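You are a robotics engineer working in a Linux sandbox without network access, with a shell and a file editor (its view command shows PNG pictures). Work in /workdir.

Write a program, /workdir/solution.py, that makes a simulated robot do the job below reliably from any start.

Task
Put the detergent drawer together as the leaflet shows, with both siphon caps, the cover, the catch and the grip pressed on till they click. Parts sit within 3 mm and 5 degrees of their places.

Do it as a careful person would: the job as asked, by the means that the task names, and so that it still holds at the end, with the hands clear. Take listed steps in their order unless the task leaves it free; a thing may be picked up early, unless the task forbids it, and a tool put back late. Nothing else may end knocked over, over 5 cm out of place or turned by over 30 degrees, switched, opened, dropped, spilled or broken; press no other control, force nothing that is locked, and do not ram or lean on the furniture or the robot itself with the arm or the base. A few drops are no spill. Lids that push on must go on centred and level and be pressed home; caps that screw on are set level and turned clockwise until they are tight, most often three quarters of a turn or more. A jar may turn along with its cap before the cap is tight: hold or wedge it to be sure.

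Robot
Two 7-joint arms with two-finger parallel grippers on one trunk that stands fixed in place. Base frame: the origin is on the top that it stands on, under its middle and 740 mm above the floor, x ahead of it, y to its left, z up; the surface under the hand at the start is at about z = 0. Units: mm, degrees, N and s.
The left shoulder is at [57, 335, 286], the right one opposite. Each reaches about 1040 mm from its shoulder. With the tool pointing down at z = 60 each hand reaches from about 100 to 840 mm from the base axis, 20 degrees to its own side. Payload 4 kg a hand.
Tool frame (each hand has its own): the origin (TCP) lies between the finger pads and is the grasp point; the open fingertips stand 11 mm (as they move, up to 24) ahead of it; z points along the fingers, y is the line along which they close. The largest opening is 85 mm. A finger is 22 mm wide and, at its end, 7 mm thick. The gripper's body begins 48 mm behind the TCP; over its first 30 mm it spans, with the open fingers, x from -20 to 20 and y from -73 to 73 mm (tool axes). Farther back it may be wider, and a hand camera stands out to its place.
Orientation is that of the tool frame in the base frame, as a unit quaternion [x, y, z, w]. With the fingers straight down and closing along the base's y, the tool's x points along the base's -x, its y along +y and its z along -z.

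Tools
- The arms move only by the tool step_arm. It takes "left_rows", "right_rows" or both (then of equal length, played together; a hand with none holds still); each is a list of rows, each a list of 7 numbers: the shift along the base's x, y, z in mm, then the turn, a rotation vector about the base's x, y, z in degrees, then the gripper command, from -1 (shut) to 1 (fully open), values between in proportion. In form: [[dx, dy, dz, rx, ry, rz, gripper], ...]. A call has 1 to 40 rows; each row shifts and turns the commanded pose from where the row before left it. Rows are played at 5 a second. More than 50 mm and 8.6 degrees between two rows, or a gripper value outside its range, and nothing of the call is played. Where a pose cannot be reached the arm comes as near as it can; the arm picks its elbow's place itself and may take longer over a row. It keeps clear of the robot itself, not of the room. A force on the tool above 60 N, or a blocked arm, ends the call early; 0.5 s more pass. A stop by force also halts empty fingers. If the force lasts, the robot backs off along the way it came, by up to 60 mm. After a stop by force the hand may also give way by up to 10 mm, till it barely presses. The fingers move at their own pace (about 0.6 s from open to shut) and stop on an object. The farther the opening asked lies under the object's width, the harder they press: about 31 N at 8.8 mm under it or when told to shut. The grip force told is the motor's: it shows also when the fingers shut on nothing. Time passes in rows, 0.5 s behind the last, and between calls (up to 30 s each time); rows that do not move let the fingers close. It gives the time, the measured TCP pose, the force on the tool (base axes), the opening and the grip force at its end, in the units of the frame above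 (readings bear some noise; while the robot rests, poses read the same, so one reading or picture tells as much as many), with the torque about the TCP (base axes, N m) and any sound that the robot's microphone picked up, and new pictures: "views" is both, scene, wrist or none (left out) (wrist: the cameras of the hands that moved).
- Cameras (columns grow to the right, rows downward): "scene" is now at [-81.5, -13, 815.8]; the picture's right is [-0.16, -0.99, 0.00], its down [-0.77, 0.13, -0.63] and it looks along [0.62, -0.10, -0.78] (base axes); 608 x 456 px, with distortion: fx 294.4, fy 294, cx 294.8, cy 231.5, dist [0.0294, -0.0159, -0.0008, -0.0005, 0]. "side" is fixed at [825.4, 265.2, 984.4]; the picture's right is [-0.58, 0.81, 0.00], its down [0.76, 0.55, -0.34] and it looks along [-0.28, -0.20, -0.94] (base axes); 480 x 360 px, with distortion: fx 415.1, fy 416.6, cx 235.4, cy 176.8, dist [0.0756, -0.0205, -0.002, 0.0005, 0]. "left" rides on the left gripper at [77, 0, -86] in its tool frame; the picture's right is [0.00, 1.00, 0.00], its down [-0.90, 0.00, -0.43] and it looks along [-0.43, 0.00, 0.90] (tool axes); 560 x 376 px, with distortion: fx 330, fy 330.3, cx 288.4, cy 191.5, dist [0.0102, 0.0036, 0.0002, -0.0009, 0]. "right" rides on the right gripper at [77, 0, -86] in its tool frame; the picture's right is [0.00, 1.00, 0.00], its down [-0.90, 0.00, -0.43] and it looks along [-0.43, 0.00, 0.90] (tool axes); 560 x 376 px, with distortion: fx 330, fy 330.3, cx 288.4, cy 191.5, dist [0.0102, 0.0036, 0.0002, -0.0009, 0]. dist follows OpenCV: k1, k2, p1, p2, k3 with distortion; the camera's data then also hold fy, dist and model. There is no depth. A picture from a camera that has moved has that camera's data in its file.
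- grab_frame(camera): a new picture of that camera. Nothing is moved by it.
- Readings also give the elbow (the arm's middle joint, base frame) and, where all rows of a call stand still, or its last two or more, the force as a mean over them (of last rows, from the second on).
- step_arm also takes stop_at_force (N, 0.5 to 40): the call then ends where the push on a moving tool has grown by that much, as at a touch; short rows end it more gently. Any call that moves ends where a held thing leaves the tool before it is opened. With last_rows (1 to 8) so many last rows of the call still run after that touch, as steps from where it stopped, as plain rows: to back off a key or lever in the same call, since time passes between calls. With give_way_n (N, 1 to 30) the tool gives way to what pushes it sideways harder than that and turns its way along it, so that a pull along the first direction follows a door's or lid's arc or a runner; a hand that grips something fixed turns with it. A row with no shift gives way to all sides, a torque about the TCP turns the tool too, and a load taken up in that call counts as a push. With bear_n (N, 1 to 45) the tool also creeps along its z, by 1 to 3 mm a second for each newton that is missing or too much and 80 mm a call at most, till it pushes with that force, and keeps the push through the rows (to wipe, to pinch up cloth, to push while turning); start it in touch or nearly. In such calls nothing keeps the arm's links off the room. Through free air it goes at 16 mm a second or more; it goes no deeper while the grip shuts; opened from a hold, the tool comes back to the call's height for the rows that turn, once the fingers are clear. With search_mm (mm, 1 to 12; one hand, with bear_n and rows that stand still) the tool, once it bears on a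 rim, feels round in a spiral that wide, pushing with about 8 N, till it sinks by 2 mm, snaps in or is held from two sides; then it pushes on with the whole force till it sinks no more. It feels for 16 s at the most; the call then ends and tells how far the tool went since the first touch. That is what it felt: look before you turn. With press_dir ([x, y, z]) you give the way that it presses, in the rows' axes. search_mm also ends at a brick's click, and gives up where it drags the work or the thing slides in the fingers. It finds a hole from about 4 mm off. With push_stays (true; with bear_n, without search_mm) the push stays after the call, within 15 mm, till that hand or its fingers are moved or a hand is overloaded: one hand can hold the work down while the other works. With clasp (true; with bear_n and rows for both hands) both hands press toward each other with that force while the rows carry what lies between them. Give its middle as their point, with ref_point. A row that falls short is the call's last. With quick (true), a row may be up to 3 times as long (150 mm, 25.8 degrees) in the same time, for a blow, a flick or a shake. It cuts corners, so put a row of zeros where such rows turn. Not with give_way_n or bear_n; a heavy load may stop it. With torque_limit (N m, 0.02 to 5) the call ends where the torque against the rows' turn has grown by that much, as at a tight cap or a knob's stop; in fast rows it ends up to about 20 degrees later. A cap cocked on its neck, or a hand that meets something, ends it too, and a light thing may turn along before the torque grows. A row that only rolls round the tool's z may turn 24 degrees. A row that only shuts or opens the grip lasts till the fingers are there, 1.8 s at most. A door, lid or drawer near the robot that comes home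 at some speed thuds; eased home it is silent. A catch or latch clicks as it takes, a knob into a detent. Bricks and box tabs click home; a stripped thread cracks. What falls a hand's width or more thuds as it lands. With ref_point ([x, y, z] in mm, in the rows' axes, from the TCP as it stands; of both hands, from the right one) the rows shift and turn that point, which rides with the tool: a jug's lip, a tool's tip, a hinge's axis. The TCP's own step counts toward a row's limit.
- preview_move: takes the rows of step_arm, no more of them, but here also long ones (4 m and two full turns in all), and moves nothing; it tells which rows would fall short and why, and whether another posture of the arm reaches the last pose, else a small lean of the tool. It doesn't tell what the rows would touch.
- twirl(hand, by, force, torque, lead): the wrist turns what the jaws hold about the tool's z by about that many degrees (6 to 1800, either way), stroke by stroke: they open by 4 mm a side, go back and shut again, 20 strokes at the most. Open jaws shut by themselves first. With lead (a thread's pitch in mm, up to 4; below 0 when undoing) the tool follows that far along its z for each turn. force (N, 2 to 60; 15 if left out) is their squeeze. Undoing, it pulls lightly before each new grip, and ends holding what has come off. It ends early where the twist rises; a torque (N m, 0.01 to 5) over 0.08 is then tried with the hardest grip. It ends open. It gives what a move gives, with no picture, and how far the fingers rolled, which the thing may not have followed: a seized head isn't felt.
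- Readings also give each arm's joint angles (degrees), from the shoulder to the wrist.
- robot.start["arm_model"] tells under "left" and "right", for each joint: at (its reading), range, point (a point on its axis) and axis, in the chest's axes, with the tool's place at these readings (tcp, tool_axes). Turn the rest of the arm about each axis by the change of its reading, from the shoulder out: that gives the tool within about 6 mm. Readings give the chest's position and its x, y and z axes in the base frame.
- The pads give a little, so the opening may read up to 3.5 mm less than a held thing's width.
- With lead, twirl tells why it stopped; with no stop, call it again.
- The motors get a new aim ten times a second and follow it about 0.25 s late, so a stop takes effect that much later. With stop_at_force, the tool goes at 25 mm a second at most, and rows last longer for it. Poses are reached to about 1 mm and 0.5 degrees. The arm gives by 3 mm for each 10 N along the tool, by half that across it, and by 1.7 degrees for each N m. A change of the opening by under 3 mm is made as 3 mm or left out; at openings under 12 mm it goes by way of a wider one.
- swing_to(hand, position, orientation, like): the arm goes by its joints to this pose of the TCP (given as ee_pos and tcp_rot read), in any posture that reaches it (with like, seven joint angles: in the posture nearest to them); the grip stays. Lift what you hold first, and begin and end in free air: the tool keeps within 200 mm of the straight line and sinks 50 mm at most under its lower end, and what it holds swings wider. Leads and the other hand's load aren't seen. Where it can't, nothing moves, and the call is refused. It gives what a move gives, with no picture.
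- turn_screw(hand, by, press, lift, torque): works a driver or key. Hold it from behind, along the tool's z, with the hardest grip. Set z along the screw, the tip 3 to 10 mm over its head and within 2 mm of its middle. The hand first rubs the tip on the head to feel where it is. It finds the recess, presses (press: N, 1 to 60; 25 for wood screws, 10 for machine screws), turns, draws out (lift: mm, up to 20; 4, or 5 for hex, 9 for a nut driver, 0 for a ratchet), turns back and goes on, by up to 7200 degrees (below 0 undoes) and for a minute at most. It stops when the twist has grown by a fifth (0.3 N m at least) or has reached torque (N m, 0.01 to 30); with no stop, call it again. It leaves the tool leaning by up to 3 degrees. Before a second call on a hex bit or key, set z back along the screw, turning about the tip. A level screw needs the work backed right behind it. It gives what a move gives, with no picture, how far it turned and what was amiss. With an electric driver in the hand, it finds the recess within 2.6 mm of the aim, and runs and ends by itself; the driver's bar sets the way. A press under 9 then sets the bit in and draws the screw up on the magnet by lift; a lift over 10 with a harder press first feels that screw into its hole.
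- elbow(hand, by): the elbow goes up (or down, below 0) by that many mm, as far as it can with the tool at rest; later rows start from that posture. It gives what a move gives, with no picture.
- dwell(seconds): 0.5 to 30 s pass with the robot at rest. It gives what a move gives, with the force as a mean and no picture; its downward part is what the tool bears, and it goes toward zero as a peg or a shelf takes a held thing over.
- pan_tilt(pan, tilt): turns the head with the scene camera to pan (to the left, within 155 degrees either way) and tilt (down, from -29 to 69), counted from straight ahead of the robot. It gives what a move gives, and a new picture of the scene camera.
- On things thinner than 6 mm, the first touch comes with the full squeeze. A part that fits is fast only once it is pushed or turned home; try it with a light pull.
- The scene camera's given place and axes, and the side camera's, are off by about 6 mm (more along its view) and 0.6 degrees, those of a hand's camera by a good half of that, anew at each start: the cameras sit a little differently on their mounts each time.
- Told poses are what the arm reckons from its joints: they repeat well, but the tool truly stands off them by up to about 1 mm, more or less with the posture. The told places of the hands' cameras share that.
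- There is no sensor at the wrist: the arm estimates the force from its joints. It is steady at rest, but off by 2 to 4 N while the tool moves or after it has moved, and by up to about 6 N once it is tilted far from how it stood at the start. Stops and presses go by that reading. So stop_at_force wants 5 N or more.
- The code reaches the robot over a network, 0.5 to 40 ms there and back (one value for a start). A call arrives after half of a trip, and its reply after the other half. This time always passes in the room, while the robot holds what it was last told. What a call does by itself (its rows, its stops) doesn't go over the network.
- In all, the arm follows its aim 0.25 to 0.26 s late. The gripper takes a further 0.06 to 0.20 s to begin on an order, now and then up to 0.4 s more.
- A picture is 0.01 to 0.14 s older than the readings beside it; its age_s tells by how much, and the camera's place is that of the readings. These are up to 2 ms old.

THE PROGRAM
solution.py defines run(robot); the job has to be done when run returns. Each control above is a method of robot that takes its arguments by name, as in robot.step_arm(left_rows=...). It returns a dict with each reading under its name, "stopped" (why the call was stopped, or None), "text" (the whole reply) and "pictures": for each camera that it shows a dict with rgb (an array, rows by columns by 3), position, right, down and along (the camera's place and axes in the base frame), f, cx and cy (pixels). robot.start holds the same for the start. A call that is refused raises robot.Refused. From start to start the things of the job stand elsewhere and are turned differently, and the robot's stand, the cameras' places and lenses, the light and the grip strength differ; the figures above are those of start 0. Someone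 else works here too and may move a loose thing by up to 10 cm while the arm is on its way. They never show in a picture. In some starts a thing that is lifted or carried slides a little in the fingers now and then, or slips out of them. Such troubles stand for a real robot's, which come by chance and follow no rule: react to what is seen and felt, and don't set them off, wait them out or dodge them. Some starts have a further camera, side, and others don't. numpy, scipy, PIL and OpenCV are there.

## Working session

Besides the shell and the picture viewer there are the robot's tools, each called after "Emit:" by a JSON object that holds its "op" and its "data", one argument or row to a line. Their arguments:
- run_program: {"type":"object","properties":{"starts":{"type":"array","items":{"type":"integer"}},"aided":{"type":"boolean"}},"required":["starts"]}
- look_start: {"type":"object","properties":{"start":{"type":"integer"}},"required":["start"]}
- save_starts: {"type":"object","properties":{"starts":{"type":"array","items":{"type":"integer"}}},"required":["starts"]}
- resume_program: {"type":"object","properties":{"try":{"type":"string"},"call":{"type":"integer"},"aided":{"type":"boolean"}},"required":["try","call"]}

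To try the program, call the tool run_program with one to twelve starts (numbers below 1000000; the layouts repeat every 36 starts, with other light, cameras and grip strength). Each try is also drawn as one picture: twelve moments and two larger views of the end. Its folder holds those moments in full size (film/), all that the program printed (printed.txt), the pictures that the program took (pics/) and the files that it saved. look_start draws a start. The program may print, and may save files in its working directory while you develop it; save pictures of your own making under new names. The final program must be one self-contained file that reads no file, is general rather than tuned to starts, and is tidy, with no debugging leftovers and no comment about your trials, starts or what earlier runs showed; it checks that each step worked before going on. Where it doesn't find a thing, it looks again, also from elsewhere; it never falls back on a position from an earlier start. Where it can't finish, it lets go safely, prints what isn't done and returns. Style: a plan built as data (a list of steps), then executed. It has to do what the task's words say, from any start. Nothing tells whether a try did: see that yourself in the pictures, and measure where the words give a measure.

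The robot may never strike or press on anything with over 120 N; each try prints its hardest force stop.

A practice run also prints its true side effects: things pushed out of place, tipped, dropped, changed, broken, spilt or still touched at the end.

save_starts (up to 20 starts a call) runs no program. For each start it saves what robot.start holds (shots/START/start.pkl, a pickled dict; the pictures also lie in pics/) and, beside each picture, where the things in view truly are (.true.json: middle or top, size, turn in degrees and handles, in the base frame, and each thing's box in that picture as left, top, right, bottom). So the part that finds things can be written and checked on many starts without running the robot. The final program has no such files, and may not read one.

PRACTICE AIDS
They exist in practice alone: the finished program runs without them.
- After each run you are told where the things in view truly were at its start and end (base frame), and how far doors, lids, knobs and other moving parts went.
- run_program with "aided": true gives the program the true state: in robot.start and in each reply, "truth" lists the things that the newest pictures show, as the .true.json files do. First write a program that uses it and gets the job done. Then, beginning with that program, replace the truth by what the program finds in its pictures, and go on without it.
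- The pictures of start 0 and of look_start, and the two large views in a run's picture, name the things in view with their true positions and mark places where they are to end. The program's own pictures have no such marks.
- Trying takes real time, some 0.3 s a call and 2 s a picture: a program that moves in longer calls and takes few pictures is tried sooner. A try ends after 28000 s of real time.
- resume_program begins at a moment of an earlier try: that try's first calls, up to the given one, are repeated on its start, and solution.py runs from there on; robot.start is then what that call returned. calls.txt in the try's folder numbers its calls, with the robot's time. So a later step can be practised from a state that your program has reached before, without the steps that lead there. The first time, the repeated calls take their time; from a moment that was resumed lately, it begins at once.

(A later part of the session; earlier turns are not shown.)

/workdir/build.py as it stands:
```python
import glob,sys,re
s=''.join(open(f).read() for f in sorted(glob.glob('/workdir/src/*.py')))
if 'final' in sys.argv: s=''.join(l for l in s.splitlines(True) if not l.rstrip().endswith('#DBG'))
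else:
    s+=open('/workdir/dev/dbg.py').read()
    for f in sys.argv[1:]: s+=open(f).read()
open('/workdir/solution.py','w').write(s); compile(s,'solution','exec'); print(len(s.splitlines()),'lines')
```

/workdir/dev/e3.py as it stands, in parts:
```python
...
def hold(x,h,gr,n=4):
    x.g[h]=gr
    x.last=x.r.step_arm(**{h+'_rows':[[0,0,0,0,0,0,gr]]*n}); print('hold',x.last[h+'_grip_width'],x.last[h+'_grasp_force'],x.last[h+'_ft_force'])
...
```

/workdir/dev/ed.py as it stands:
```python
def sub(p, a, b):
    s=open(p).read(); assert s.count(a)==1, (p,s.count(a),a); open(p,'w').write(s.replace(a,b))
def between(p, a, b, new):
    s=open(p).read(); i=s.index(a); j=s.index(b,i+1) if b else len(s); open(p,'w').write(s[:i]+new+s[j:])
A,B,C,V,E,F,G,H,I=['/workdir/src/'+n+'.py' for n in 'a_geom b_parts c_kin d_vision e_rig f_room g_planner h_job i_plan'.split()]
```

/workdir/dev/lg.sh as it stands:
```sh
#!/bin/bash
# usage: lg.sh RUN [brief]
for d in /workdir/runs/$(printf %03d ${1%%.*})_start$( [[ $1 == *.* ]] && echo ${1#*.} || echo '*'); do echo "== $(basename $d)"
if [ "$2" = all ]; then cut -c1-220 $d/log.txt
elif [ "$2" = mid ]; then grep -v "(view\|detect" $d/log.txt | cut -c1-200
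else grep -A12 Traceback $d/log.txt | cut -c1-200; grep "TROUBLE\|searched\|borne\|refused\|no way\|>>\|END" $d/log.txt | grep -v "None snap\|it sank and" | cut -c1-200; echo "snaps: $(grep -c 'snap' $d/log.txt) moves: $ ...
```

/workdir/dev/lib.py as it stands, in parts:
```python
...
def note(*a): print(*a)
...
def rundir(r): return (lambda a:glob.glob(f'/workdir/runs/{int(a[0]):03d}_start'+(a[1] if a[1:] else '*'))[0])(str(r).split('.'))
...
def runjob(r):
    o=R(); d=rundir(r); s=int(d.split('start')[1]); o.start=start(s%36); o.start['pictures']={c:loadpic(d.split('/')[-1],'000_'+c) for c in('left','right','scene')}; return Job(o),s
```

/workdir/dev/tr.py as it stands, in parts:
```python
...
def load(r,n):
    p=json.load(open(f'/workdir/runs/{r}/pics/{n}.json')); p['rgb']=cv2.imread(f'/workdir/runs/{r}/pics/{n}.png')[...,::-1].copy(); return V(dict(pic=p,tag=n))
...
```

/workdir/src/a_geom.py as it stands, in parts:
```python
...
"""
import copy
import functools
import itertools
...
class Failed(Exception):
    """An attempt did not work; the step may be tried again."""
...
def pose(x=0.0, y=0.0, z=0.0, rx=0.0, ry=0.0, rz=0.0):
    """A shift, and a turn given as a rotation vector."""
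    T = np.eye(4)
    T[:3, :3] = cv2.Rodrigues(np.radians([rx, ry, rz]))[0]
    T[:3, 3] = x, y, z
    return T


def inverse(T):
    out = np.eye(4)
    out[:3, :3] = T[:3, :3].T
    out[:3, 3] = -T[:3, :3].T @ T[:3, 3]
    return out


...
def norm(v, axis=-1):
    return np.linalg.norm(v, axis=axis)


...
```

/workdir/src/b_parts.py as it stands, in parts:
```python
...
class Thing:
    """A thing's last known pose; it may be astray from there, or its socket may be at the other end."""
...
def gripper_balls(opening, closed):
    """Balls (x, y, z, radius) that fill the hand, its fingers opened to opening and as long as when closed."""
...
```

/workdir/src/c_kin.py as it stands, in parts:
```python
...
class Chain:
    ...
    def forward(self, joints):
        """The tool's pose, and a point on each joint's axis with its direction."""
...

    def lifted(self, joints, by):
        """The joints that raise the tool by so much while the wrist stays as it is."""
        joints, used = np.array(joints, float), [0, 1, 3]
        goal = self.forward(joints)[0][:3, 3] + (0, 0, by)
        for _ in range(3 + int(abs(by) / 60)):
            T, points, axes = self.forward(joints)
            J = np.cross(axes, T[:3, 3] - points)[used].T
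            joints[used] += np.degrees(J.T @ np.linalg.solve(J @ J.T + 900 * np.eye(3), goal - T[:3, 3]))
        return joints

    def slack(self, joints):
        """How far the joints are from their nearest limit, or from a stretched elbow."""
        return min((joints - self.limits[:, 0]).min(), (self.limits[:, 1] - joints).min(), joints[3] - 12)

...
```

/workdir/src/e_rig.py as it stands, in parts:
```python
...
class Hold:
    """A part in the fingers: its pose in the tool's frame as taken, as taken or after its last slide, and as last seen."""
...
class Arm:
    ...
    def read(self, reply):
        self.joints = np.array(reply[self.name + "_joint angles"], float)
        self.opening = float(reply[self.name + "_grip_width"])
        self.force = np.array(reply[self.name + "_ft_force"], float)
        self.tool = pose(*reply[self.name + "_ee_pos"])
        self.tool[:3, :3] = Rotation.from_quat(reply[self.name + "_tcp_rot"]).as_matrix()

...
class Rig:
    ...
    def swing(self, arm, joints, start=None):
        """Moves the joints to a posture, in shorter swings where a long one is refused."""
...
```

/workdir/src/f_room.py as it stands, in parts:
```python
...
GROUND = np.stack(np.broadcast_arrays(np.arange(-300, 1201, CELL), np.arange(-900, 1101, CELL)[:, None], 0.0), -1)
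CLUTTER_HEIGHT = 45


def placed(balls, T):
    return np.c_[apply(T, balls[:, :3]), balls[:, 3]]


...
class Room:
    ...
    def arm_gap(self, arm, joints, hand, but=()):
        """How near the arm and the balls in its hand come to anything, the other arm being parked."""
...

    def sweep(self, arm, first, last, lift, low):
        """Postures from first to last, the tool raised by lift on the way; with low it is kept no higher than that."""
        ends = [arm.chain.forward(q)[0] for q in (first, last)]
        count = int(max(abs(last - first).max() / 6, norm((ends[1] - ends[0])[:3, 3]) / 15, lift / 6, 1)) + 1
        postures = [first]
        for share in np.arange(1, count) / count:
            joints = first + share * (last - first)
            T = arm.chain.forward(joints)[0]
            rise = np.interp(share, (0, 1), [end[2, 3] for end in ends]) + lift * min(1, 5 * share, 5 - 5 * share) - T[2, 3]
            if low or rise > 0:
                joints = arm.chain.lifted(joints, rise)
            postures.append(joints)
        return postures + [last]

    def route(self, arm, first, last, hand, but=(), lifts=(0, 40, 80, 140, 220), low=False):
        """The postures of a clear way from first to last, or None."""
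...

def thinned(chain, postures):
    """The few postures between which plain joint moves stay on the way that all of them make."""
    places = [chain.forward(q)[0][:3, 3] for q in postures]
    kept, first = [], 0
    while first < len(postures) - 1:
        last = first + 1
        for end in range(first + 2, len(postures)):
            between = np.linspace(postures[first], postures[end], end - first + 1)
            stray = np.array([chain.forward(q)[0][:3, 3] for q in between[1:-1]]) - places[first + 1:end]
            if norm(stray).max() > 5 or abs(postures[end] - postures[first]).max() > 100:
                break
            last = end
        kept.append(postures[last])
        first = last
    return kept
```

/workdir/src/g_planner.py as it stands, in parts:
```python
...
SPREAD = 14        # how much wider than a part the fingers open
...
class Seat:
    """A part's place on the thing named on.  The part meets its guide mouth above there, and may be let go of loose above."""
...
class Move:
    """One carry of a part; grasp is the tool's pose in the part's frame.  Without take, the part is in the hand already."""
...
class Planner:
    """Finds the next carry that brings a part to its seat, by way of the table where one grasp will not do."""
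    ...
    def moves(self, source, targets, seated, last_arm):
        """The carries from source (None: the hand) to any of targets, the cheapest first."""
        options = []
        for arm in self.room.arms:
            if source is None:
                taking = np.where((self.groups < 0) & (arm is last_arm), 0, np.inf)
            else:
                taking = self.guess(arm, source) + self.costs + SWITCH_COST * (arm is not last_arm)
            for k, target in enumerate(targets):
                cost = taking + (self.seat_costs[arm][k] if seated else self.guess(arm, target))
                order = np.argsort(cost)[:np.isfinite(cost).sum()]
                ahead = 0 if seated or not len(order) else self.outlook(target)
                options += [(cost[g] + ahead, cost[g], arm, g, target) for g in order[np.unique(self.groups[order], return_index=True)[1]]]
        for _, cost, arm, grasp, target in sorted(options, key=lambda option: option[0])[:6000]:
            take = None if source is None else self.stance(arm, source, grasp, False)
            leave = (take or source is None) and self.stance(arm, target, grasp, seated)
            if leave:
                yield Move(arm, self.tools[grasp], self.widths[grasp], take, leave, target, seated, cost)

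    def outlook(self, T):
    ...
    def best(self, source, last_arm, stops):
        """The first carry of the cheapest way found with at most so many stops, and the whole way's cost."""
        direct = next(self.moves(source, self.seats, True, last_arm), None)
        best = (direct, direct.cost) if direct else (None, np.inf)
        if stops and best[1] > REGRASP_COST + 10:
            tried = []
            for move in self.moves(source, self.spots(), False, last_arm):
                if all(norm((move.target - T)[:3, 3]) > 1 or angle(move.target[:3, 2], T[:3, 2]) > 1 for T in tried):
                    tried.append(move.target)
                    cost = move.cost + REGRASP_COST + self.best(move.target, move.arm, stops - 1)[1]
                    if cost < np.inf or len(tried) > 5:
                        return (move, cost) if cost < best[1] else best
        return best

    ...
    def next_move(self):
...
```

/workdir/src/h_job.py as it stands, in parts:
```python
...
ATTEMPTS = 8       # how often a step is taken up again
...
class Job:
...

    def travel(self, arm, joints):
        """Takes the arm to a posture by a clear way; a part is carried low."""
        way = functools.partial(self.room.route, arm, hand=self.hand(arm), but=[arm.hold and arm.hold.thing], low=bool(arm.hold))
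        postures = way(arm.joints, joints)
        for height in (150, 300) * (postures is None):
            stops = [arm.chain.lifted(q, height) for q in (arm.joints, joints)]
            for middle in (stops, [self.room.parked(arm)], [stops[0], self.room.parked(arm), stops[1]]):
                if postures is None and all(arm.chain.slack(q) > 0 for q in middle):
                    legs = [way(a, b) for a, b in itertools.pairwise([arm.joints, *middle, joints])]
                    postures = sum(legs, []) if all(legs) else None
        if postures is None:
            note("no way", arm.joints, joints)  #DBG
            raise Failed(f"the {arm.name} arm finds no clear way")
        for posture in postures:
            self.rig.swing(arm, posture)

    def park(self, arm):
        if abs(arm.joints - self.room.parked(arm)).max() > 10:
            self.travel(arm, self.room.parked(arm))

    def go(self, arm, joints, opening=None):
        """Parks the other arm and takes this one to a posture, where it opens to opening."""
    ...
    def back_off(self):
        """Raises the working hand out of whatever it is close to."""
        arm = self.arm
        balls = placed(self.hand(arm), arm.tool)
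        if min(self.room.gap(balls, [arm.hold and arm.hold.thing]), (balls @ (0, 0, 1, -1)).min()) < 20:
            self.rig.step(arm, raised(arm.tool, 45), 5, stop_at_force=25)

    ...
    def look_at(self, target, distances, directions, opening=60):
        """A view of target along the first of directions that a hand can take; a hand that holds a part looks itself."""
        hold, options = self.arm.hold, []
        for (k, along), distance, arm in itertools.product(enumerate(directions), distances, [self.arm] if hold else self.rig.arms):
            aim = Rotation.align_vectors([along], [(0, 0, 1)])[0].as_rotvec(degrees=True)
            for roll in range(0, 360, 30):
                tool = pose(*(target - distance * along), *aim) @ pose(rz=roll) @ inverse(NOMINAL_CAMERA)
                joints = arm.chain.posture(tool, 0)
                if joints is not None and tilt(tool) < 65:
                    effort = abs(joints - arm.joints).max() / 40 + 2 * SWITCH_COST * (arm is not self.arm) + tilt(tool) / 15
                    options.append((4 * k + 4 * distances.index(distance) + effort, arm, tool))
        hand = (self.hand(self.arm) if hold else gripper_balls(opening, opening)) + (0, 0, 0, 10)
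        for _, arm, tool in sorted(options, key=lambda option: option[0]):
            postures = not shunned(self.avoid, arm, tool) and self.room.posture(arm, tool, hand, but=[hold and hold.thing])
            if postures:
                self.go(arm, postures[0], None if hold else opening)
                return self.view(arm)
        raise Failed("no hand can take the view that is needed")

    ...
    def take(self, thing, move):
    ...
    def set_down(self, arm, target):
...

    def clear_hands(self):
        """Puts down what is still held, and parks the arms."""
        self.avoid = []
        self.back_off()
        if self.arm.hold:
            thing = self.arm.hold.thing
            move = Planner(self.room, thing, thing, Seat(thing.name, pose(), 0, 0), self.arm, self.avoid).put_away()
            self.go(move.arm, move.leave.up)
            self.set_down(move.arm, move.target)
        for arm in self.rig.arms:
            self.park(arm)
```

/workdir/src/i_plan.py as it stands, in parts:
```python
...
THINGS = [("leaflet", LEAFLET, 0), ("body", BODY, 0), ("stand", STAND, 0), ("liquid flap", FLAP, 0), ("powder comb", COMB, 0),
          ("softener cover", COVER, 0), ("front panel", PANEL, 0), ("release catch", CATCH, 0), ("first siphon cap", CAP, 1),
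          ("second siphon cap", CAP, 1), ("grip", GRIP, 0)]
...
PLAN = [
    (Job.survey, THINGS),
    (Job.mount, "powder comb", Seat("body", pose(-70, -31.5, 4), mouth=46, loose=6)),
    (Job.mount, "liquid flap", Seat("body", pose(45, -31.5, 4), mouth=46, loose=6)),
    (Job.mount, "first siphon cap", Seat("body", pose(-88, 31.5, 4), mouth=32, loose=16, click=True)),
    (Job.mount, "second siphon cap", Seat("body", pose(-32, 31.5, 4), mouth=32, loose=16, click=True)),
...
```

View /workdir/runs/016_start5/film.png

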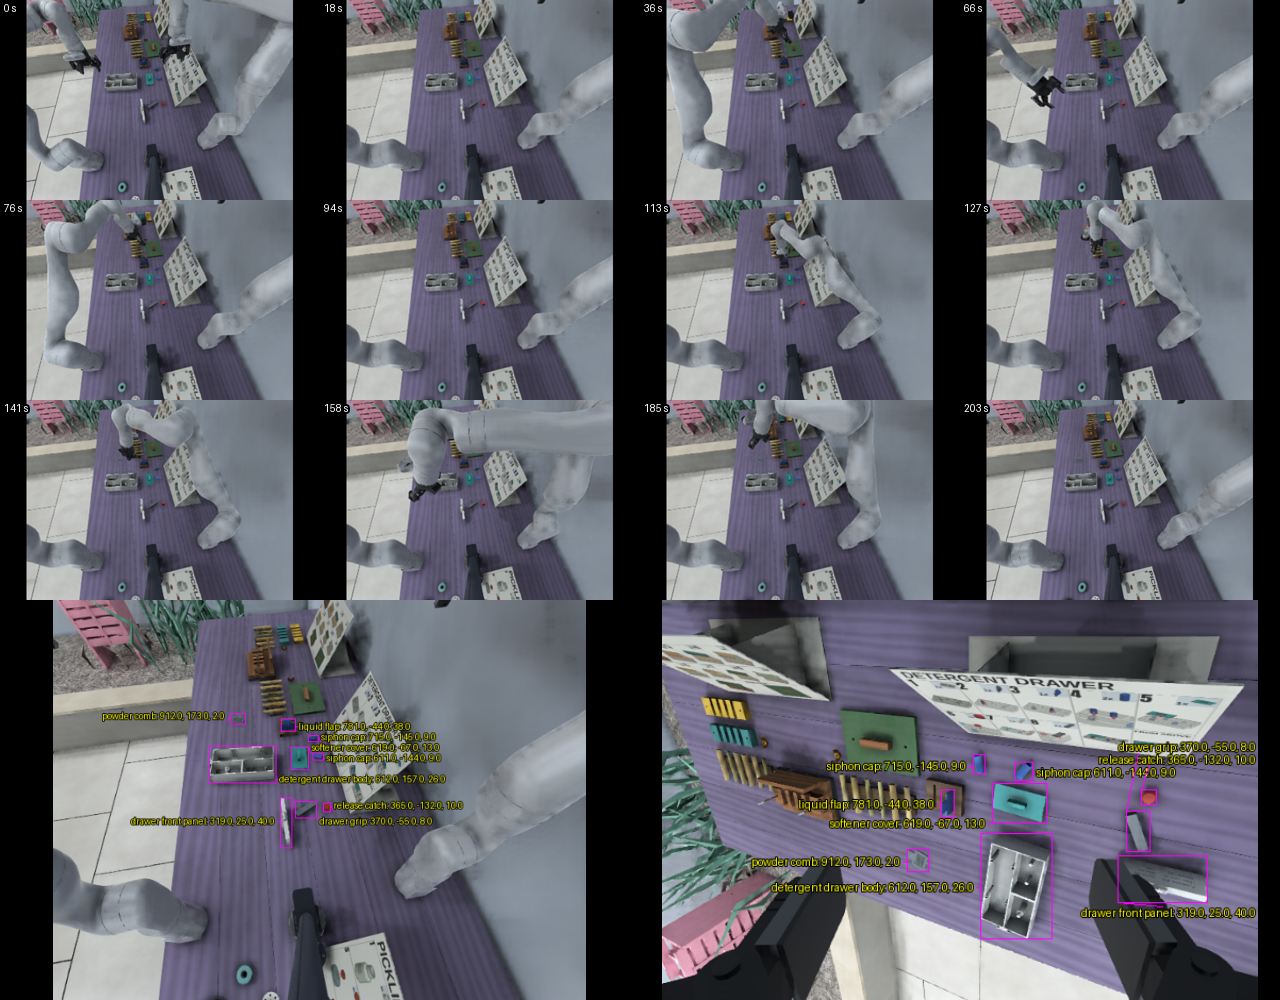

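```bash
cd /workdir && cat > dev/t14.py <<'EOF'
exec(open('/workdir/dev/lib.py').read())
job,s=runjob('16.4'); room=job.room; arm=job.rig.arms[0]
print(arm.chain.limits.T, room.along, room.walls, room.edges)
a=np.array([-8.8,0.2,-8.4,51.8,0.1,102,90]); b=np.array([19.09,-2.81,0,103.25,-19.09,96.51,131.6])
hand=gripper_balls(85,85)
for lift in (0,40):
  for q in room.sweep(arm,a,b,lift,False):
    T=arm.chain.forward(q)[0]; print(q, T[:3,3].round(), round(room.arm_gap(arm,q,hand),1), round(arm.chain.slack(q),1))
print(room.route(arm,a,b,hand))
EOF
python dev/t14.py
```

```text
[[-175. -126. -175.    2. -175. -117. -175.]
 [ 175.  126.  175.  145.  175.  117.  175.]] [1.   0.01 0.  ] [(array([-0.01,  1.  ,  0.  ]), np.float64(399.6503867179174)), (array([ 0.01, -1.  , -0.  ]), np.float64(458.80054634452034))] [(array([-0.01,  1.  ,  0.  ]), np.float64(410.105043506916)), (array([ 0.01, -1.  , -0.  ]), np.float64(478.80054634452034))]
[ -8.8   0.2  -8.4  51.8   0.1 102.   90. ] [443. 332. 622.] 2.5 15.0
[ -7.74   0.01  -8.08  53.52  -0.64 101.79  91.6 ] [441. 323. 612.] 9.6 15.2
[ -6.67  -0.2   -7.75  55.26  -1.38 101.58  93.2 ] [437. 314. 603.] 12.7 15.4
[ -5.61  -0.42  -7.43  57.02  -2.11 101.37  94.8 ] [433. 305. 593.] 12.8 15.6
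[ -4.55  -0.66  -7.11  58.81  -2.85 101.16  96.4 ] [429. 297. 583.] 12.8 15.8
[ -3.49  -0.91  -6.78  60.62  -3.59 100.94  98.  ] [424. 288. 574.] 12.8 16.1
[ -2.42  -1.17  -6.46  62.46  -4.33 100.73  99.6 ] [418. 280. 564.] 12.8 16.3
[ -1.36  -1.44  -6.14  64.32  -5.07 100.52 101.2 ] [412. 272. 554.] 12.7 16.5
[ -0.29  -1.71  -5.82  66.2   -5.8  100.31 102.8 ] [406. 264. 544.] 12.5 16.7
[  0.77  -1.99  -5.49  68.1   -6.54 100.1  104.4 ] [399. 256. 535.] 12.2 16.9
[  1.84  -2.27  -5.17  70.03  -7.28  99.89 106.  ] [391. 248. 525.] 11.8 17.1
[  2.91  -2.54  -4.85  71.97  -8.02  99.68 107.6 ] [383. 241. 515.] 11.4 17.3
[  3.98  -2.82  -4.52  73.94  -8.76  99.47 109.2 ] [375. 234. 506.] 10.9 17.5
[  5.06  -3.08  -4.2   75.93  -9.5   99.25 110.8 ] [366. 227. 496.] 10.3 17.7
[  6.13  -3.33  -3.88  77.94 -10.23  99.04 112.4 ] [356. 221. 486.] 9.7 18.0
[  7.21  -3.57  -3.55  79.96 -10.97  98.83 114.  ] [347. 214. 477.] 9.0 18.2
[  8.29  -3.79  -3.23  82.01 -11.71  98.62 115.6 ] [336. 208. 467.] 8.3 18.4
[  9.37  -3.97  -2.91  84.07 -12.45  98.41 117.2 ] [326. 203. 457.] 7.6 18.6
[ 10.45  -4.13  -2.58  86.15 -13.19  98.2  118.8 ] [315. 198. 447.] 6.8 18.8
[ 11.53  -4.24  -2.26  88.25 -13.92  97.99 120.4 ] [304. 193. 438.] 6.1 19.0
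[ 12.61  -4.3   -1.94  90.36 -14.66  97.78 122.  ] [292. 188. 428.] 5.5 19.2
[ 13.7   -4.29  -1.62  92.48 -15.4   97.57 123.6 ] [280. 184. 418.] 4.9 19.4
[ 14.78  -4.22  -1.29  94.62 -16.14  97.35 125.2 ] [268. 180. 409.] 4.6 19.6
[ 15.86  -4.05  -0.97  96.76 -16.88  97.14 126.8 ] [256. 176. 399.] 4.4 19.9
[ 16.94  -3.77  -0.65  98.92 -17.61  96.93 128.4 ] [243. 173. 389.] 4.5 20.1
[ 18.02  -3.37  -0.32 101.08 -18.35  96.72 130.  ] [230. 170. 380.] 5.0 20.3
[ 19.09  -2.81   0.   103.25 -19.09  96.51 131.6 ] [217. 168. 370.] 5.9 20.5
[ -8.8   0.2  -8.4  51.8   0.1 102.   90. ] [443. 332. 622.] 2.5 15.0
[ -7.77  -0.24  -8.08  52.61  -0.64 101.79  91.6 ] [441. 323. 620.] 9.7 15.2
[ -6.74  -0.74  -7.75  53.48  -1.38 101.58  93.2 ] [437. 314. 618.] 13.0 15.4
[ -5.71  -1.28  -7.43  54.39  -2.11 101.37  94.8 ] [433. 305. 616.] 13.1 15.6
[ -4.69  -1.87  -7.11  55.35  -2.85 101.16  96.4 ] [429. 297. 614.] 13.2 15.8
[ -3.66  -2.52  -6.78  56.35  -3.59 100.94  98.  ] [424. 288. 612.] 13.2 16.1
[ -2.61  -2.98  -6.46  58.1   -4.33 100.73  99.6 ] [418. 280. 604.] 13.1 16.3
[ -1.55  -3.42  -6.14  60.06  -5.07 100.52 101.2 ] [412. 272. 594.] 12.9 16.5
[ -0.49  -3.86  -5.82  62.04  -5.8  100.31 102.8 ] [406. 264. 584.] 12.5 16.7
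[  0.58  -4.31  -5.49  64.03  -6.54 100.1  104.4 ] [399. 256. 575.] 11.9 16.9
[  1.65  -4.77  -5.17  66.05  -7.28  99.89 106.  ] [391. 248. 565.] 11.2 17.1
[  2.72  -5.24  -4.85  68.08  -8.02  99.68 107.6 ] [383. 241. 555.] 10.4 17.3
[  3.79  -5.72  -4.52  70.13  -8.76  99.47 109.2 ] [375. 234. 546.] 9.4 17.5
[  4.87  -6.19  -4.2   72.21  -9.5   99.25 110.8 ] [366. 227. 536.] 8.3 17.7
[  5.95  -6.67  -3.88  74.29 -10.23  99.04 112.4 ] [356. 221. 526.] 7.0 18.0
[  7.03  -7.15  -3.55  76.4  -10.97  98.83 114.  ] [347. 214. 517.] 5.7 18.2
[  8.12  -7.62  -3.23  78.53 -11.71  98.62 115.6 ] [336. 208. 507.] 4.2 18.4
[  9.21  -8.08  -2.91  80.67 -12.45  98.41 117.2 ] [326. 203. 497.] 2.6 18.6
[ 10.3   -8.52  -2.58  82.82 -13.19  98.2  118.8 ] [315. 198. 487.] 0.9 18.8
[ 11.4   -8.95  -2.26  85.   -13.92  97.99 120.4 ] [304. 193. 478.] -0.9 19.0
[ 12.49  -9.36  -1.94  87.19 -14.66  97.78 122.  ] [292. 188. 468.] -2.7 19.2
[ 13.59  -9.55  -1.62  89.52 -15.4   97.57 123.6 ] [280. 184. 457.] -4.3 19.4
[ 14.71  -8.84  -1.29  92.36 -16.14  97.35 125.2 ] [268. 180. 439.] -4.3 19.6
[ 15.82  -7.86  -0.97  95.16 -16.88  97.14 126.8 ] [256. 176. 422.] -3.4 19.9
[ 16.92  -6.58  -0.65  97.91 -17.61  96.93 128.4 ] [243. 173. 405.] -1.7 20.1
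[ 18.01  -4.92  -0.32 100.61 -18.35  96.72 130.  ] [230. 170. 387.] 1.4 20.3
[ 19.09  -2.81   0.   103.25 -19.09  96.51 131.6 ] [217. 168. 370.] 5.9 20.5
None
```

```bash
cd /workdir && cp -r src bak/src_04 && cat > dev/e1.py <<'EOF'
exec(open('/workdir/dev/ed.py').read())
between(C,'    def lifted(self','    def slack(','''    def brought(self, joints, position):
        """The joints that bring the tool to position while the wrist stays as it is."""
        joints, used = np.array(joints, float), [0, 1, 3]
        for _ in range(12):
            T, points, axes = self.forward(joints)
            error = position - T[:3, 3]
            if norm(error) < 1:
                break
            J = np.cross(axes, T[:3, 3] - points)[used].T
            joints[used] += np.degrees(J.T @ np.linalg.solve(J @ J.T + 900 * np.eye(3), error * min(1, 80 / norm(error))))
        return joints

    def lifted(self, joints, by):
        return self.brought(joints, self.forward(joints)[0][:3, 3] + (0, 0, by))

''')
between(F,'    def sweep(self','def thinned','''    def sweep(self, arm, first, last, lift, straight):
        """Postures from first to last, the tool raised by lift on the way; it goes straight, or as the joints swing it."""
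        start, end = (arm.chain.forward(q)[0][:3, 3] for q in (first, last))
        count = int(max(abs(last - first).max() / 6, norm(end - start) / 15, lift / 6, 1)) + 1
        postures = [first]
        for share in np.arange(1, count) / count:
            joints, place = first + share * (last - first), start + share * (end - start)
            place[2] += lift * min(1, 5 * share, 5 - 5 * share)
            if not straight:
                swung = arm.chain.forward(joints)[0][:3, 3]
                place = np.r_[swung[:2], max(swung[2], place[2])]
            postures.append(arm.chain.brought(joints, place))
        return postures + [last]

    def route(self, arm, first, last, hand, but=(), loaded=False):
        """The postures of a clear way from first to last, or None; a load goes straight and low if it can."""
        def hand_gap(joints):
            balls = placed(hand, arm.chain.forward(joints)[0])
            return min(self.gap(balls, but), (balls @ (0, 0, 1, -1)).min())

        def room_for_arm(joints):
            return min(self.arm_gap(arm, joints, hand, but), 5 * arm.chain.slack(joints))

        least, start, end = min(1, room_for_arm(first), room_for_arm(last)) - 1, hand_gap(first) - 1.5, hand_gap(last) - 1.5
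        best = 0, None
        for straight, lift in itertools.product((loaded, not loaded), (0, 30, 60, 100, 160, 240)):
            postures = self.sweep(arm, first, last, lift, straight)
            margin = WANTED_MARGIN
            for k, joints in enumerate(postures[1:-1], 1):
                gap = hand_gap(joints)
                if gap < min(start + 3 * k, end + 3 * (len(postures) - 1 - k)):
                    margin = min(margin, gap)
                if margin <= best[0] or room_for_arm(joints) < least:
                    break
            else:
                best = margin + 4, postures
                if best[0] >= WANTED_MARGIN:
                    break
        return best[1] and thinned(arm.chain, best[1], np.clip(best[0] / 2, 3, 8))


''')
sub(F,'def thinned(chain, postures):\n    """The few postures between which plain joint moves stay on the way that all of them make."""','def thinned(chain, postures, tolerance):\n    """The few postures between which plain joint moves stay near the way that all of them make."""')
sub(F,'norm(stray).max() > 5 or','norm(stray).max() > tolerance or')
sub(F,'CLUTTER_HEIGHT = 45\n','CLUTTER_HEIGHT = 45\nWANTED_MARGIN = 20\n')
between(H,'    def travel(self','    def park(','''    def way(self, arm, joints):
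        """The postures of a clear way to joints, if need be by way of higher ones; or None."""
        route = functools.partial(self.room.route, arm, hand=self.hand(arm), but=[arm.hold and arm.hold.thing], loaded=bool(arm.hold))
        parked, detours = self.room.parked(arm), [[]]
        for height in (150, 300):
            stops = [arm.chain.lifted(q, height) for q in (arm.joints, joints)]
            detours += [stops, [parked], [stops[0], parked, stops[1]]][height > 200 :: 1]
        for stops in detours:
            if all(arm.chain.slack(q) > 0 for q in stops):
                legs = list(itertools.takewhile(bool, itertools.starmap(route, itertools.pairwise([arm.joints, *stops, joints]))))
                if len(legs) > len(stops):
                    return sum(legs, [])
        note("no way", arm.joints, joints)  #DBG
        return None

    def travel(self, arm, joints):
        postures = self.way(arm, joints)
        if postures is None:
            raise Failed(f"the {arm.name} arm finds no clear way")
        for posture in postures:
            self.rig.swing(arm, posture)

''')
sub(H,'''        parked, detours = self.room.parked(arm), [[]]
        for height in (150, 300):
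            stops = [arm.chain.lifted(q, height) for q in (arm.joints, joints)]
            detours += [stops, [parked], [stops[0], parked, stops[1]]][height > 200 :: 1]
        for stops in detours:
''','''        high, higher = ([arm.chain.lifted(q, height) for q in (arm.joints, joints)] for height in (150, 300))
        parked = self.room.parked(arm)
        for stops in ([], high, higher, [parked], [high[0], parked, high[1]], [higher[0], parked, higher[1]]):
''')
sub(H,'''            if postures:
                self.go(arm, postures[0], None if hold else opening)''','''            if postures and self.way(arm, postures[0]):
                self.go(arm, postures[0], None if hold else opening)''')
between(H,'    def clear_hands(self)','','''    def clear_hands(self):
        """Puts down what is still held, and parks the arms."""
        self.avoid = []
        for _ in range(ATTEMPTS):
            with contextlib.suppress(Failed):
                self.back_off()
                if self.arm.hold:
                    thing = self.arm.hold.thing
                    self.arm.hold.poor = True
                    move = Planner(self.room, thing, thing, Seat(thing.name, pose(), 0, 0), self.arm, self.avoid).next_move()
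                    self.go(move.arm, move.leave.up)
                    self.set_down(move.arm, move.target)
                for arm in self.rig.arms:
                    self.park(arm)
                return
''')
sub(A,'import copy\n','import contextlib\nimport copy\n')
EOF
python dev/e1.py && cat >> dev/t14.py <<'EOF'
t=time.time(); print(job.way(arm,b), time.time()-t)
EOF
python dev/t14.py | tail -3
cat > dev/t15.py <<'EOF'
exec(open('/workdir/dev/lib.py').read())
def loadroom(r):
    job,s=runjob(r); fc,th,walls=pickle.load(open(rundir(r)+'/room.pkl','rb')); K={n:k for n,k,_ in THINGS}
    job.room.from_clutter=fc.astype(float); job.room.walls=walls
    for n,T in th:
        if n in K: job.things[n]=Thing(n,K[n],T); job.room.things.append(job.things[n])
    return job
if __name__=='__main__':
  for r in sys.argv[1:]:
    job=loadroom(r)
    for arm in job.rig.arms: arm.joints=job.room.parked(arm); arm.tool=arm.chain.forward(arm.joints)[0]
    for _,name,seat in PLAN[1:-1]:
        thing=job.things[name]
        while thing not in job.seats:
            t=time.time()
            move=Planner(job.room,thing,job.things[seat.on],seat,job.arm,[]).next_move(); arm=move.arm; t1=time.time()-t
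            if arm is not job.arm:
                w=job.way(job.arm,job.room.parked(job.arm)); assert w; job.arm.joints=job.room.parked(job.arm); job.arm=arm
            arm.opening=arm.asked=min(move.width+SPREAD,85)
            w0=job.way(arm,move.take.back)
            arm.joints=move.take.up; arm.opening=move.width; arm.asked=0; tk=inverse(move.grasp); arm.hold=Hold(thing,move.width,tk,tk,tk)
            w=job.way(arm,move.leave.up)
            P=np.array([arm.chain.forward(q)[0][:3,3] for q in [arm.joints]+(w or [])])
            print(name,arm.name,move.seated,'legs',w0 and len(w0),w and len(w),'zmax',P[:,2].max().round(),'ends',P[0].round(),P[-1].round(),'len',norm(np.diff(P,axis=0)).sum().round(),'dq',abs(move.leave.up-arm.joints).max().round(),round(t1,1),round(time.time()-t-t1,1))
            arm.hold=None; arm.joints=move.leave.back; thing.pose=move.target; arm.opening=arm.asked=move.width+8
            if move.seated: job.seats[thing]=seat
EOF
python dev/t15.py 16.5 13.4
```

```text
[ 19.09  -2.81   0.   103.25 -19.09  96.51 131.6 ] [217. 168. 370.] 5.9 20.5
[array([ 11.54,  -4.31,  -2.26,  88.3 , -13.92,  97.99, 120.4 ]), array([ 19.09,  -2.81,   0.  , 103.25, -19.09,  96.51, 131.6 ])]
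[array([ 19.09,  -2.81,   0.  , 103.25, -19.09,  96.51, 131.6 ])] 0.09660220146179199
powder comb right True legs 3 4 zmax 182.0 ends [826. -46. 152.] [635.  74. 152.] len 239.0 dq 266.0 1.0 0.5
liquid flap right True legs 3 3 zmax 152.0 ends [775. -44. 152.] [647. 188. 152.] len 266.0 dq 274.0 0.9 0.4Traceback (most recent call last):
  File "/workdir/dev/t15.py", line 16, in <module>
    move=Planner(job.room,thing,job.things[seat.on],seat,job.arm,[]).next_move(); arm=move.arm; t1=time.time()-t
  File "/workdir/src/g_planner.py", line 186, in next_move
    move = self.best(self.thing.pose, self.arm, 1)[0] or self.best(self.thing.pose, self.arm, 2)[0]
           ~~~~~~~~~^^^^^^^^^^^^^^^^^^^^^^^^^^^^^^
  File "/workdir/src/g_planner.py", line 169, in best
    for move in self.moves(source, self.spots(), False, last_arm):
                                   ~~~~~~~~~~^^
  File "/workdir/src/g_planner.py", line 157, in spots
    for rest in kind.rests[kind.shape.high[0] < 5 and not toppling:]:
                ~~~~~~~~~~^^^^^^^^^^^^^^^^^^^^^^^^^^^^^^^^^^^^^^^^^^
TypeError: slice indices must be integers or None or have an __index__ method
```

```bash
cd /workdir && cat > dev/e1.py <<'EOF'
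exec(open('/workdir/dev/ed.py').read())
sub(G,'''        for rest in kind.rests[kind.shape.high[0] < 5 and not toppling:]:''','''        for rest in kind.rests if toppling or kind.shape.high[0] > 5 else kind.rests[1:]:''')
sub(G,'''                yield Move(arm, self.tools[grasp], self.widths[grasp], take, leave, target, seated, cost)
''','''                swing = abs(leave.up - (take.up if take else arm.joints)).max()
                yield Move(arm, self.tools[grasp], self.widths[grasp], take, leave, target, seated, cost + swing / 30)
''')
sub(G,'''        direct = next(self.moves(source, self.seats, True, last_arm), None)
''','''        direct = min(itertools.islice(self.moves(source, self.seats, True, last_arm), 12), key=lambda move: move.cost, default=None)
''')
EOF
python dev/e1.py && python dev/t15.py 16.5 13.4
```

```text
powder comb right True legs 3 4 zmax 182.0 ends [826. -46. 152.] [635.  74. 152.] len 239.0 dq 266.0 1.6 0.5
liquid flap left True legs 1 2 zmax 152.0 ends [775. -44. 152.] [647. 188. 152.] len 266.0 dq 82.0 1.1 0.6
first siphon cap left False legs 2 1 zmax 107.0 ends [ 609. -136.  106.] [ 594. -143.  107.] len 17.0 dq 43.0 3.7 0.2
first siphon cap left True legs 3 5 zmax 140.0 ends [ 600. -126.  102.] [555.  75. 112.] len 225.0 dq 75.0 5.0 0.3
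second siphon cap right False legs 2 2 zmax 106.0 ends [ 717. -151.  106.] [ 618. -150.  106.] len 98.0 dq 105.0 3.5 0.4
second siphon cap right True legs 5 4 zmax 145.0 ends [ 594. -150.   98.] [576. 110. 119.] len 276.0 dq 103.0 3.8 0.2
softener cover right True legs 2 2 zmax 130.0 ends [619. -68. 109.] [574.  97. 130.] len 171.0 dq 75.0 0.9 0.1
release catch left True legs 1 3 zmax 119.0 ends [ 364. -133.  101.] [587. 216. 119.] len 414.0 dq 32.0 0.6 0.5
front panel left True legs 2 4 zmax 188.0 ends [318.  21. 156.] [626. 288. 160.] len 415.0 dq 106.0 2.6 0.3
grip left True legs 1 3 zmax 150.0 ends [370. -55. 101.] [626. 288. 150.] len 431.0 dq 40.0 0.9 0.3
powder comb left True legs 1 3 zmax 183.0 ends [700.  86. 153.] [491. 209. 154.] len 255.0 dq 68.0 0.2 0.4
liquid flap left True legs 2 2 zmax 155.0 ends [654.  72. 154.] [476.  97. 155.] len 180.0 dq 72.0 0.2 0.2
first siphon cap left True legs 4 4 zmax 139.0 ends [382. -46. 102.] [559. 238. 113.] len 345.0 dq 192.0 5.2 0.8
second siphon cap left False legs 3 2 zmax 106.0 ends [682. -93. 106.] [625. -45. 106.] len 74.0 dq 116.0 3.5 0.2
second siphon cap right True legs 3 6 zmax 140.0 ends [613. -65. 102.] [533. 172. 113.] len 266.0 dq 142.0 3.8 0.4
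softener cover right True legs 2 3 zmax 157.0 ends [553. -95. 111.] [553. 190. 132.] len 300.0 dq 87.0 0.2 0.2
release catch right True legs 3 2 zmax 121.0 ends [231. -69. 103.] [537.  74. 121.] len 338.0 dq 67.0 0.4 0.2
front panel right True legs 2 3 zmax 187.0 ends [331. 110. 156.] [495.   3. 161.] len 210.0 dq 64.0 0.1 0.1
grip left True legs 2 2 zmax 151.0 ends [ 198. -166.  101.] [495.   3. 151.] len 346.0 dq 38.0 0.1 0.4
```

```bash
cd /workdir && python build.py
```

```text
1656 lines
```

Emit:
{"op": "run_program", "data": {
  "starts": [0,1,2,3,4,5]
}}

```text
start 0: the program ran to its end; ended at 208 s after 79 calls; force stops 0; side effects: none; picture: runs/017_start0/film.png
truly, at the start (base frame, mm): detergent drawer body middle [510.0, 105.0, 26.0], turned -97.0 degrees; liquid flap middle [700.0, -2.0, 38.0], turned -168.0 degrees; powder comb middle [749.0, 8.0, 38.0], turned -168.0 degrees; drawer front panel middle [274.0, 81.0, 40.0], turned 164.0 degrees; siphon cap middle [657.0, 189.0, 9.0], turned -102.0 degrees; siphon cap middle [857.0, -26.0, 9.0], turned 92.0 degrees; softener cover middle [624.0, -134.0, 13.0], turned 126.0 degrees; release catch middle [346.0, -134.0, 10.0], turned -19.0 degrees; drawer grip middle [371.0, 73.0, 8.0], turned -24.0 degrees; detergent drawer leaflet middle [455.0, -337.0, 133.0], turned 173.0 degrees; slotted drying stand middle [725.0, 3.0, 9.0], turned -168.0 degrees
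truly, at the end (base frame, mm): detergent drawer body middle [509.0, 103.0, 26.0], turned -97.0 degrees; liquid flap middle [473.0, 66.0, 37.0], turned -97.0 degrees; powder comb middle [488.0, 180.0, 37.0], turned -97.0 degrees; drawer front panel middle [274.0, 81.0, 40.0], turned 164.0 degrees; siphon cap middle [657.0, 189.0, 9.0], turned -102.0 degrees; siphon cap middle [857.0, -26.0, 9.0], turned 92.0 degrees; softener cover middle [624.0, -134.0, 13.0], turned 126.0 degrees; release catch middle [346.0, -134.0, 10.0], turned -19.0 degrees; drawer grip middle [371.0, 73.0, 8.0], turned -24.0 degrees
Stopped, as no grasp takes the first siphon cap to its seat.  Not fitted: first siphon cap, second siphon cap, softener cover, release catch, front panel, grip.

start 1: the program ran to its end; ended at 664 s after 348 calls; force stops 0; side effects: none; picture: runs/017_start1/film.png
truly, at the start (base frame, mm): detergent drawer body middle [272.0, 536.0, 26.0], turned 35.0 degrees; liquid flap middle [433.0, 485.0, 38.0], turned -148.0 degrees; powder comb middle [475.0, 512.0, 38.0], turned -148.0 degrees; drawer front panel middle [161.0, 182.0, 40.0], turned -61.0 degrees; siphon cap middle [545.0, 431.0, 9.0], turned -56.0 degrees; siphon cap middle [430.0, 321.0, 9.0], turned -21.0 degrees; softener cover middle [269.0, 331.0, 13.0], turned -126.0 degrees; release catch middle [611.0, 461.0, 10.0], turned 150.0 degrees; drawer grip middle [265.0, 155.0, 8.0], turned 138.0 degrees; slotted drying stand middle [454.0, 498.0, 9.0], turned -148.0 degrees; detergent drawer leaflet middle [538.0, 147.0, 133.0], turned -145.0 degrees; medium bamboo cane middle [576.0, 647.0, 17.0], turned -135.0 degrees; thick bamboo cane middle [607.0, 678.0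, 19.0], turned -135.0 degrees; thin bamboo cane middle [638.0, 709.0, 16.0], turned -135.0 degrees; cane rest middle [654.0, 725.0, 7.0], turned -135.0 degrees; thin bamboo cane middle [669.0, 741.0, 16.0], turned -135.0 degrees
truly, at the end (base frame, mm): detergent drawer body middle [272.0, 536.0, 26.0], turned 35.0 degrees; liquid flap middle [324.0, 534.0, 37.0], turned -145.0 degrees; powder comb middle [229.0, 468.0, 37.0], turned -145.0 degrees; drawer front panel middle [377.0, 608.0, 41.0], turned 35.0 degrees; siphon cap middle [178.0, 509.0, 24.0], turned -25.0 degrees; siphon cap middle [224.0, 541.0, 24.0], turned -56.0 degrees; softener cover middle [201.0, 525.0, 58.0], turned -145.0 degrees; release catch middle [300.0, 594.0, 50.0], turned -174.0 degrees; drawer grip middle [380.0, 611.0, 79.0], turned -145.0 degrees

start 2: the program ran to its end; ended at 579 s after 307 calls; force stops 0; side effects: none; picture: runs/017_start2/film.png
truly, at the start (base frame, mm): detergent drawer body middle [393.0, 114.0, 26.0], turned 0.0 degrees; liquid flap middle [699.0, 53.0, 38.0], turned -166.0 degrees; powder comb middle [748.0, 65.0, 38.0], turned -166.0 degrees; drawer front panel middle [143.0, -51.0, 40.0], turned 7.0 degrees; siphon cap middle [648.0, -106.0, 9.0], turned -25.0 degrees; siphon cap middle [357.0, -156.0, 9.0], turned 104.0 degrees; softener cover middle [504.0, -119.0, 13.0], turned 124.0 degrees; release catch middle [166.0, 87.0, 10.0], turned 70.0 degrees; drawer grip middle [260.0, -38.0, 8.0], turned 137.0 degrees; detergent drawer leaflet middle [429.0, -341.0, 133.0], turned 171.0 degrees
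truly, at the end (base frame, mm): detergent drawer body middle [388.0, 117.0, 26.0], turned 0.0 degrees; liquid flap middle [429.0, 86.0, 37.0], turned -180.0 degrees; powder comb middle [314.0, 85.0, 37.0], turned -180.0 degrees; drawer front panel middle [515.0, 117.0, 41.0], turned 0.0 degrees; siphon cap middle [295.0, 148.0, 24.0], turned 158.0 degrees; siphon cap middle [351.0, 148.0, 24.0], turned 2.0 degrees; softener cover middle [323.0, 148.0, 58.0], turned -180.0 degrees; release catch middle [443.0, 148.0, 50.0], turned 71.0 degrees; drawer grip middle [520.0, 117.0, 79.0], turned -180.0 degrees

start 3: the program ran to its end; ended at 615 s after 327 calls; force stops 0; side effects: none; picture: runs/017_start3/film.png
truly, at the start (base frame, mm): detergent drawer body middle [392.0, 358.0, 26.0], turned -134.0 degrees; liquid flap middle [574.0, 427.0, 38.0], turned -127.0 degrees; powder comb middle [604.0, 466.0, 38.0], turned -127.0 degrees; drawer front panel middle [176.0, 412.0, 40.0], turned 69.0 degrees; siphon cap middle [599.0, 286.0, 9.0], turned -151.0 degrees; siphon cap middle [679.0, 500.0, 9.0], turned -169.0 degrees; softener cover middle [489.0, 240.0, 13.0], turned -163.0 degrees; release catch middle [273.0, 165.0, 10.0], turned 17.0 degrees; drawer grip middle [379.0, 122.0, 8.0], turned -134.0 degrees; detergent drawer leaflet middle [685.0, 141.0, 133.0], turned -124.0 degrees; slotted drying stand middle [589.0, 447.0, 9.0], turned -127.0 degrees; medium bamboo cane middle [682.0, 612.0, 17.0], turned -135.0 degrees; thick bamboo cane middle [713.0, 643.0, 19.0], turned -135.0 degrees
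truly, at the end (base frame, mm): detergent drawer body middle [392.0, 363.0, 26.0], turned -134.0 degrees; liquid flap middle [342.0, 355.0, 37.0], turned -134.0 degrees; powder comb middle [422.0, 438.0, 37.0], turned -134.0 degrees; drawer front panel middle [304.0, 271.0, 41.0], turned -134.0 degrees; siphon cap middle [479.0, 408.0, 24.0], turned 169.0 degrees; siphon cap middle [440.0, 367.0, 24.0], turned 123.0 degrees; softener cover middle [460.0, 388.0, 58.0], turned -134.0 degrees; release catch middle [377.0, 301.0, 50.0], turned 33.0 degrees; drawer grip middle [301.0, 268.0, 79.0], turned -134.0 degrees

start 4: the program ran to its end; ended at 659 s after 414 calls; force stops 0; side effects: none; picture: runs/017_start4/film.png
truly, at the start (base frame, mm): detergent drawer body middle [515.0, 134.0, 26.0], turned -98.0 degrees; liquid flap middle [656.0, 73.0, 38.0], turned -164.0 degrees; powder comb middle [704.0, 87.0, 38.0], turned -164.0 degrees; drawer front panel middle [329.0, 110.0, 40.0], turned -13.0 degrees; siphon cap middle [682.0, -92.0, 9.0], turned 161.0 degrees; siphon cap middle [385.0, -70.0, 9.0], turned 94.0 degrees; softener cover middle [553.0, -93.0, 13.0], turned 144.0 degrees; release catch middle [233.0, -69.0, 10.0], turned 118.0 degrees; drawer grip middle [199.0, -167.0, 8.0], turned -124.0 degrees; slotted drying stand middle [680.0, 80.0, 9.0], turned -164.0 degrees; detergent drawer leaflet middle [556.0, -326.0, 133.0], turned -170.0 degrees
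truly, at the end (base frame, mm): detergent drawer body middle [510.0, 124.0, 26.0], turned -98.0 degrees; liquid flap middle [474.0, 87.0, 37.0], turned -98.0 degrees; powder comb middle [489.0, 201.0, 37.0], turned -98.0 degrees; drawer front panel middle [329.0, 110.0, 40.0], turned -13.0 degrees; siphon cap middle [682.0, -92.0, 9.0], turned 161.0 degrees; siphon cap middle [558.0, 225.0, 47.0], turned 106.0 degrees; softener cover middle [553.0, -93.0, 13.0], turned 144.0 degrees; release catch middle [233.0, -69.0, 10.0], turned 118.0 degrees; drawer grip middle [199.0, -167.0, 8.0], turned -124.0 degrees
Stopped, as the first siphon cap is nowhere to be seen.  Not fitted: first siphon cap, second siphon cap, softener cover, release catch, front panel, grip.

start 5: the program ran to its end; ended at 741 s after 388 calls; force stops 0; side effects: none; picture: runs/017_start5/film.png
truly, at the start (base frame, mm): detergent drawer body middle [612.0, 157.0, 26.0], turned 84.0 degrees; liquid flap middle [781.0, -44.0, 38.0], turned 178.0 degrees; powder comb middle [831.0, -46.0, 38.0], turned 178.0 degrees; drawer front panel middle [319.0, 25.0, 40.0], turned -90.0 degrees; siphon cap middle [611.0, -144.0, 9.0], turned 56.0 degrees; siphon cap middle [715.0, -145.0, 9.0], turned 102.0 degrees; softener cover middle [619.0, -67.0, 13.0], turned 175.0 degrees; release catch middle [365.0, -132.0, 10.0], turned -169.0 degrees; drawer grip middle [370.0, -55.0, 8.0], turned -153.0 degrees; detergent drawer leaflet middle [533.0, -307.0, 133.0], turned 180.0 degrees
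truly, at the end (base frame, mm): detergent drawer body middle [614.0, 159.0, 26.0], turned 84.0 degrees; liquid flap middle [649.0, 196.0, 37.0], turned -96.0 degrees; powder comb middle [637.0, 81.0, 37.0], turned -96.0 degrees; drawer front panel middle [626.0, 285.0, 41.0], turned 85.0 degrees; siphon cap middle [573.0, 70.0, 24.0], turned 48.0 degrees; siphon cap middle [578.0, 126.0, 24.0], turned -52.0 degrees; softener cover middle [576.0, 98.0, 58.0], turned -96.0 degrees; release catch middle [588.0, 217.0, 50.0], turned -77.0 degrees; drawer grip middle [627.0, 290.0, 79.0], turned -94.0 degrees
```

```bash
cd /workdir; dev/lg.sh 17; ls runs/017_start1 | grep -v "^[ov][0-9]"; ls runs/017_start1/film
```

```text
== 017_start0
[77 175s] TROUBLE no grasp takes the first siphon cap to its seat
[77 175s] TROUBLE no grasp takes the first siphon cap to its seat
[77 175s] TROUBLE no grasp takes the first siphon cap to its seat
[77 175s] TROUBLE no grasp takes the first siphon cap to its seat
[77 175s] TROUBLE no grasp takes the first siphon cap to its seat
[77 175s] TROUBLE no grasp takes the first siphon cap to its seat
[77 175s] TROUBLE no grasp takes the first siphon cap to its seat
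[77 175s] TROUBLE no grasp takes the first siphon cap to its seat
[79 208s] END cpu 78.47 pics 19
snaps: 0 moves: 2
== 017_start1
[118 255s] TROUBLE the first siphon cap has slid in the fingers
[222 450s]   >> step_arm stopped in row 8 (left hand): the force on the tool changed by as much as was asked; the commanded pose now lies on the row's line, as far along as the tool got snap
[281 545s] searched [ 0.08 -0.06  0.21] [-3.5 -0.3  1.7] 3
[345 658s]   >> step_arm stopped in row 13 (left hand): the force on the tool changed by as much as was asked; the commanded pose now lies on the row's line, as far along as the tool got snap
[348 664s] END cpu 142.7 pics 60
snaps: 5 moves: 12
== 017_start2
[129 282s] searched [-0.74  0.27  1.33] [-3.3 -1.2  7.7] 0
[304 573s] searched [0.24 0.3  2.36] [-0.8 -0.3  1.8] 5
[307 579s] END cpu 128.25 pics 53
snaps: 5 moves: 9
== 017_start3
[82 184s] TROUBLE the first siphon cap is not where it was
[116 238s] searched [1.25 0.65 1.26] [-2.1  0.9  2.2] 0
[327 615s] END cpu 126.77 pics 55
snaps: 5 moves: 9
== 017_start4
[109 241s] searched [ 0.23 -0.86 21.42] [ 0.8 -1.1  1.3] 0
[120 259s] TROUBLE the first siphon cap is not home
[164 318s] TROUBLE the first siphon cap is nowhere to be seen
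[206 376s] TROUBLE the first siphon cap is nowhere to be seen
[248 434s] TROUBLE the first siphon cap is nowhere to be seen
[290 492s] TROUBLE the first siphon cap is nowhere to be seen
[331 546s] TROUBLE the first siphon cap is nowhere to be seen
[372 600s] TROUBLE the first siphon cap is nowhere to be seen
[413 653s] TROUBLE the first siphon cap is nowhere to be seen
[414 658s] END cpu 122.28 pics 123
snaps: 0 moves: 3
== 017_start5
[54 127s] refused [ 23.6  70.7  -1.4  17.   11.4  72.2 152.8] [24.1  61.46 -0.69 30.76  2.24 69.02 81.95]
[56 132s] refused [24.6 61.5  1.5 30.5 -0.1 69.2 82.8] [ 25.25  54.9    0.25  44.6   -9.98  64.78 -12.52]
[154 313s] TROUBLE the first siphon cap has slid in the fingers
[158 328s]   >> swing_to stopped (left hand): the held thing left the tool; the commanded pose is now the measured one None
[158 328s] TROUBLE the first siphon cap has left the fingers
[183 375s] searched [-1.13  5.12 18.31] [-0.3  0.3  4.3] 0
[215 438s]   >> swing_to stopped (left hand): the held thing left the tool; the commanded pose is now the measured one None
[215 438s] TROUBLE the second siphon cap has left the fingers
[381 723s] searched [ 4.23 -0.34 -2.79] [-1.5  1.7  4.4] 5
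[386 741s] END cpu 149.87 pics 69
snaps: 5 moves: 12
calls.txt
film
film.png
log.txt
pics
printed.txt
room.pkl
solution.py
00_0s.png
01_38s.png
02_91s.png
03_108s.png
04_144s.png
05_189s.png
06_234s.png
07_298s.png
08_373s.png
09_438s.png
10_545s.png
11_664s.png
```

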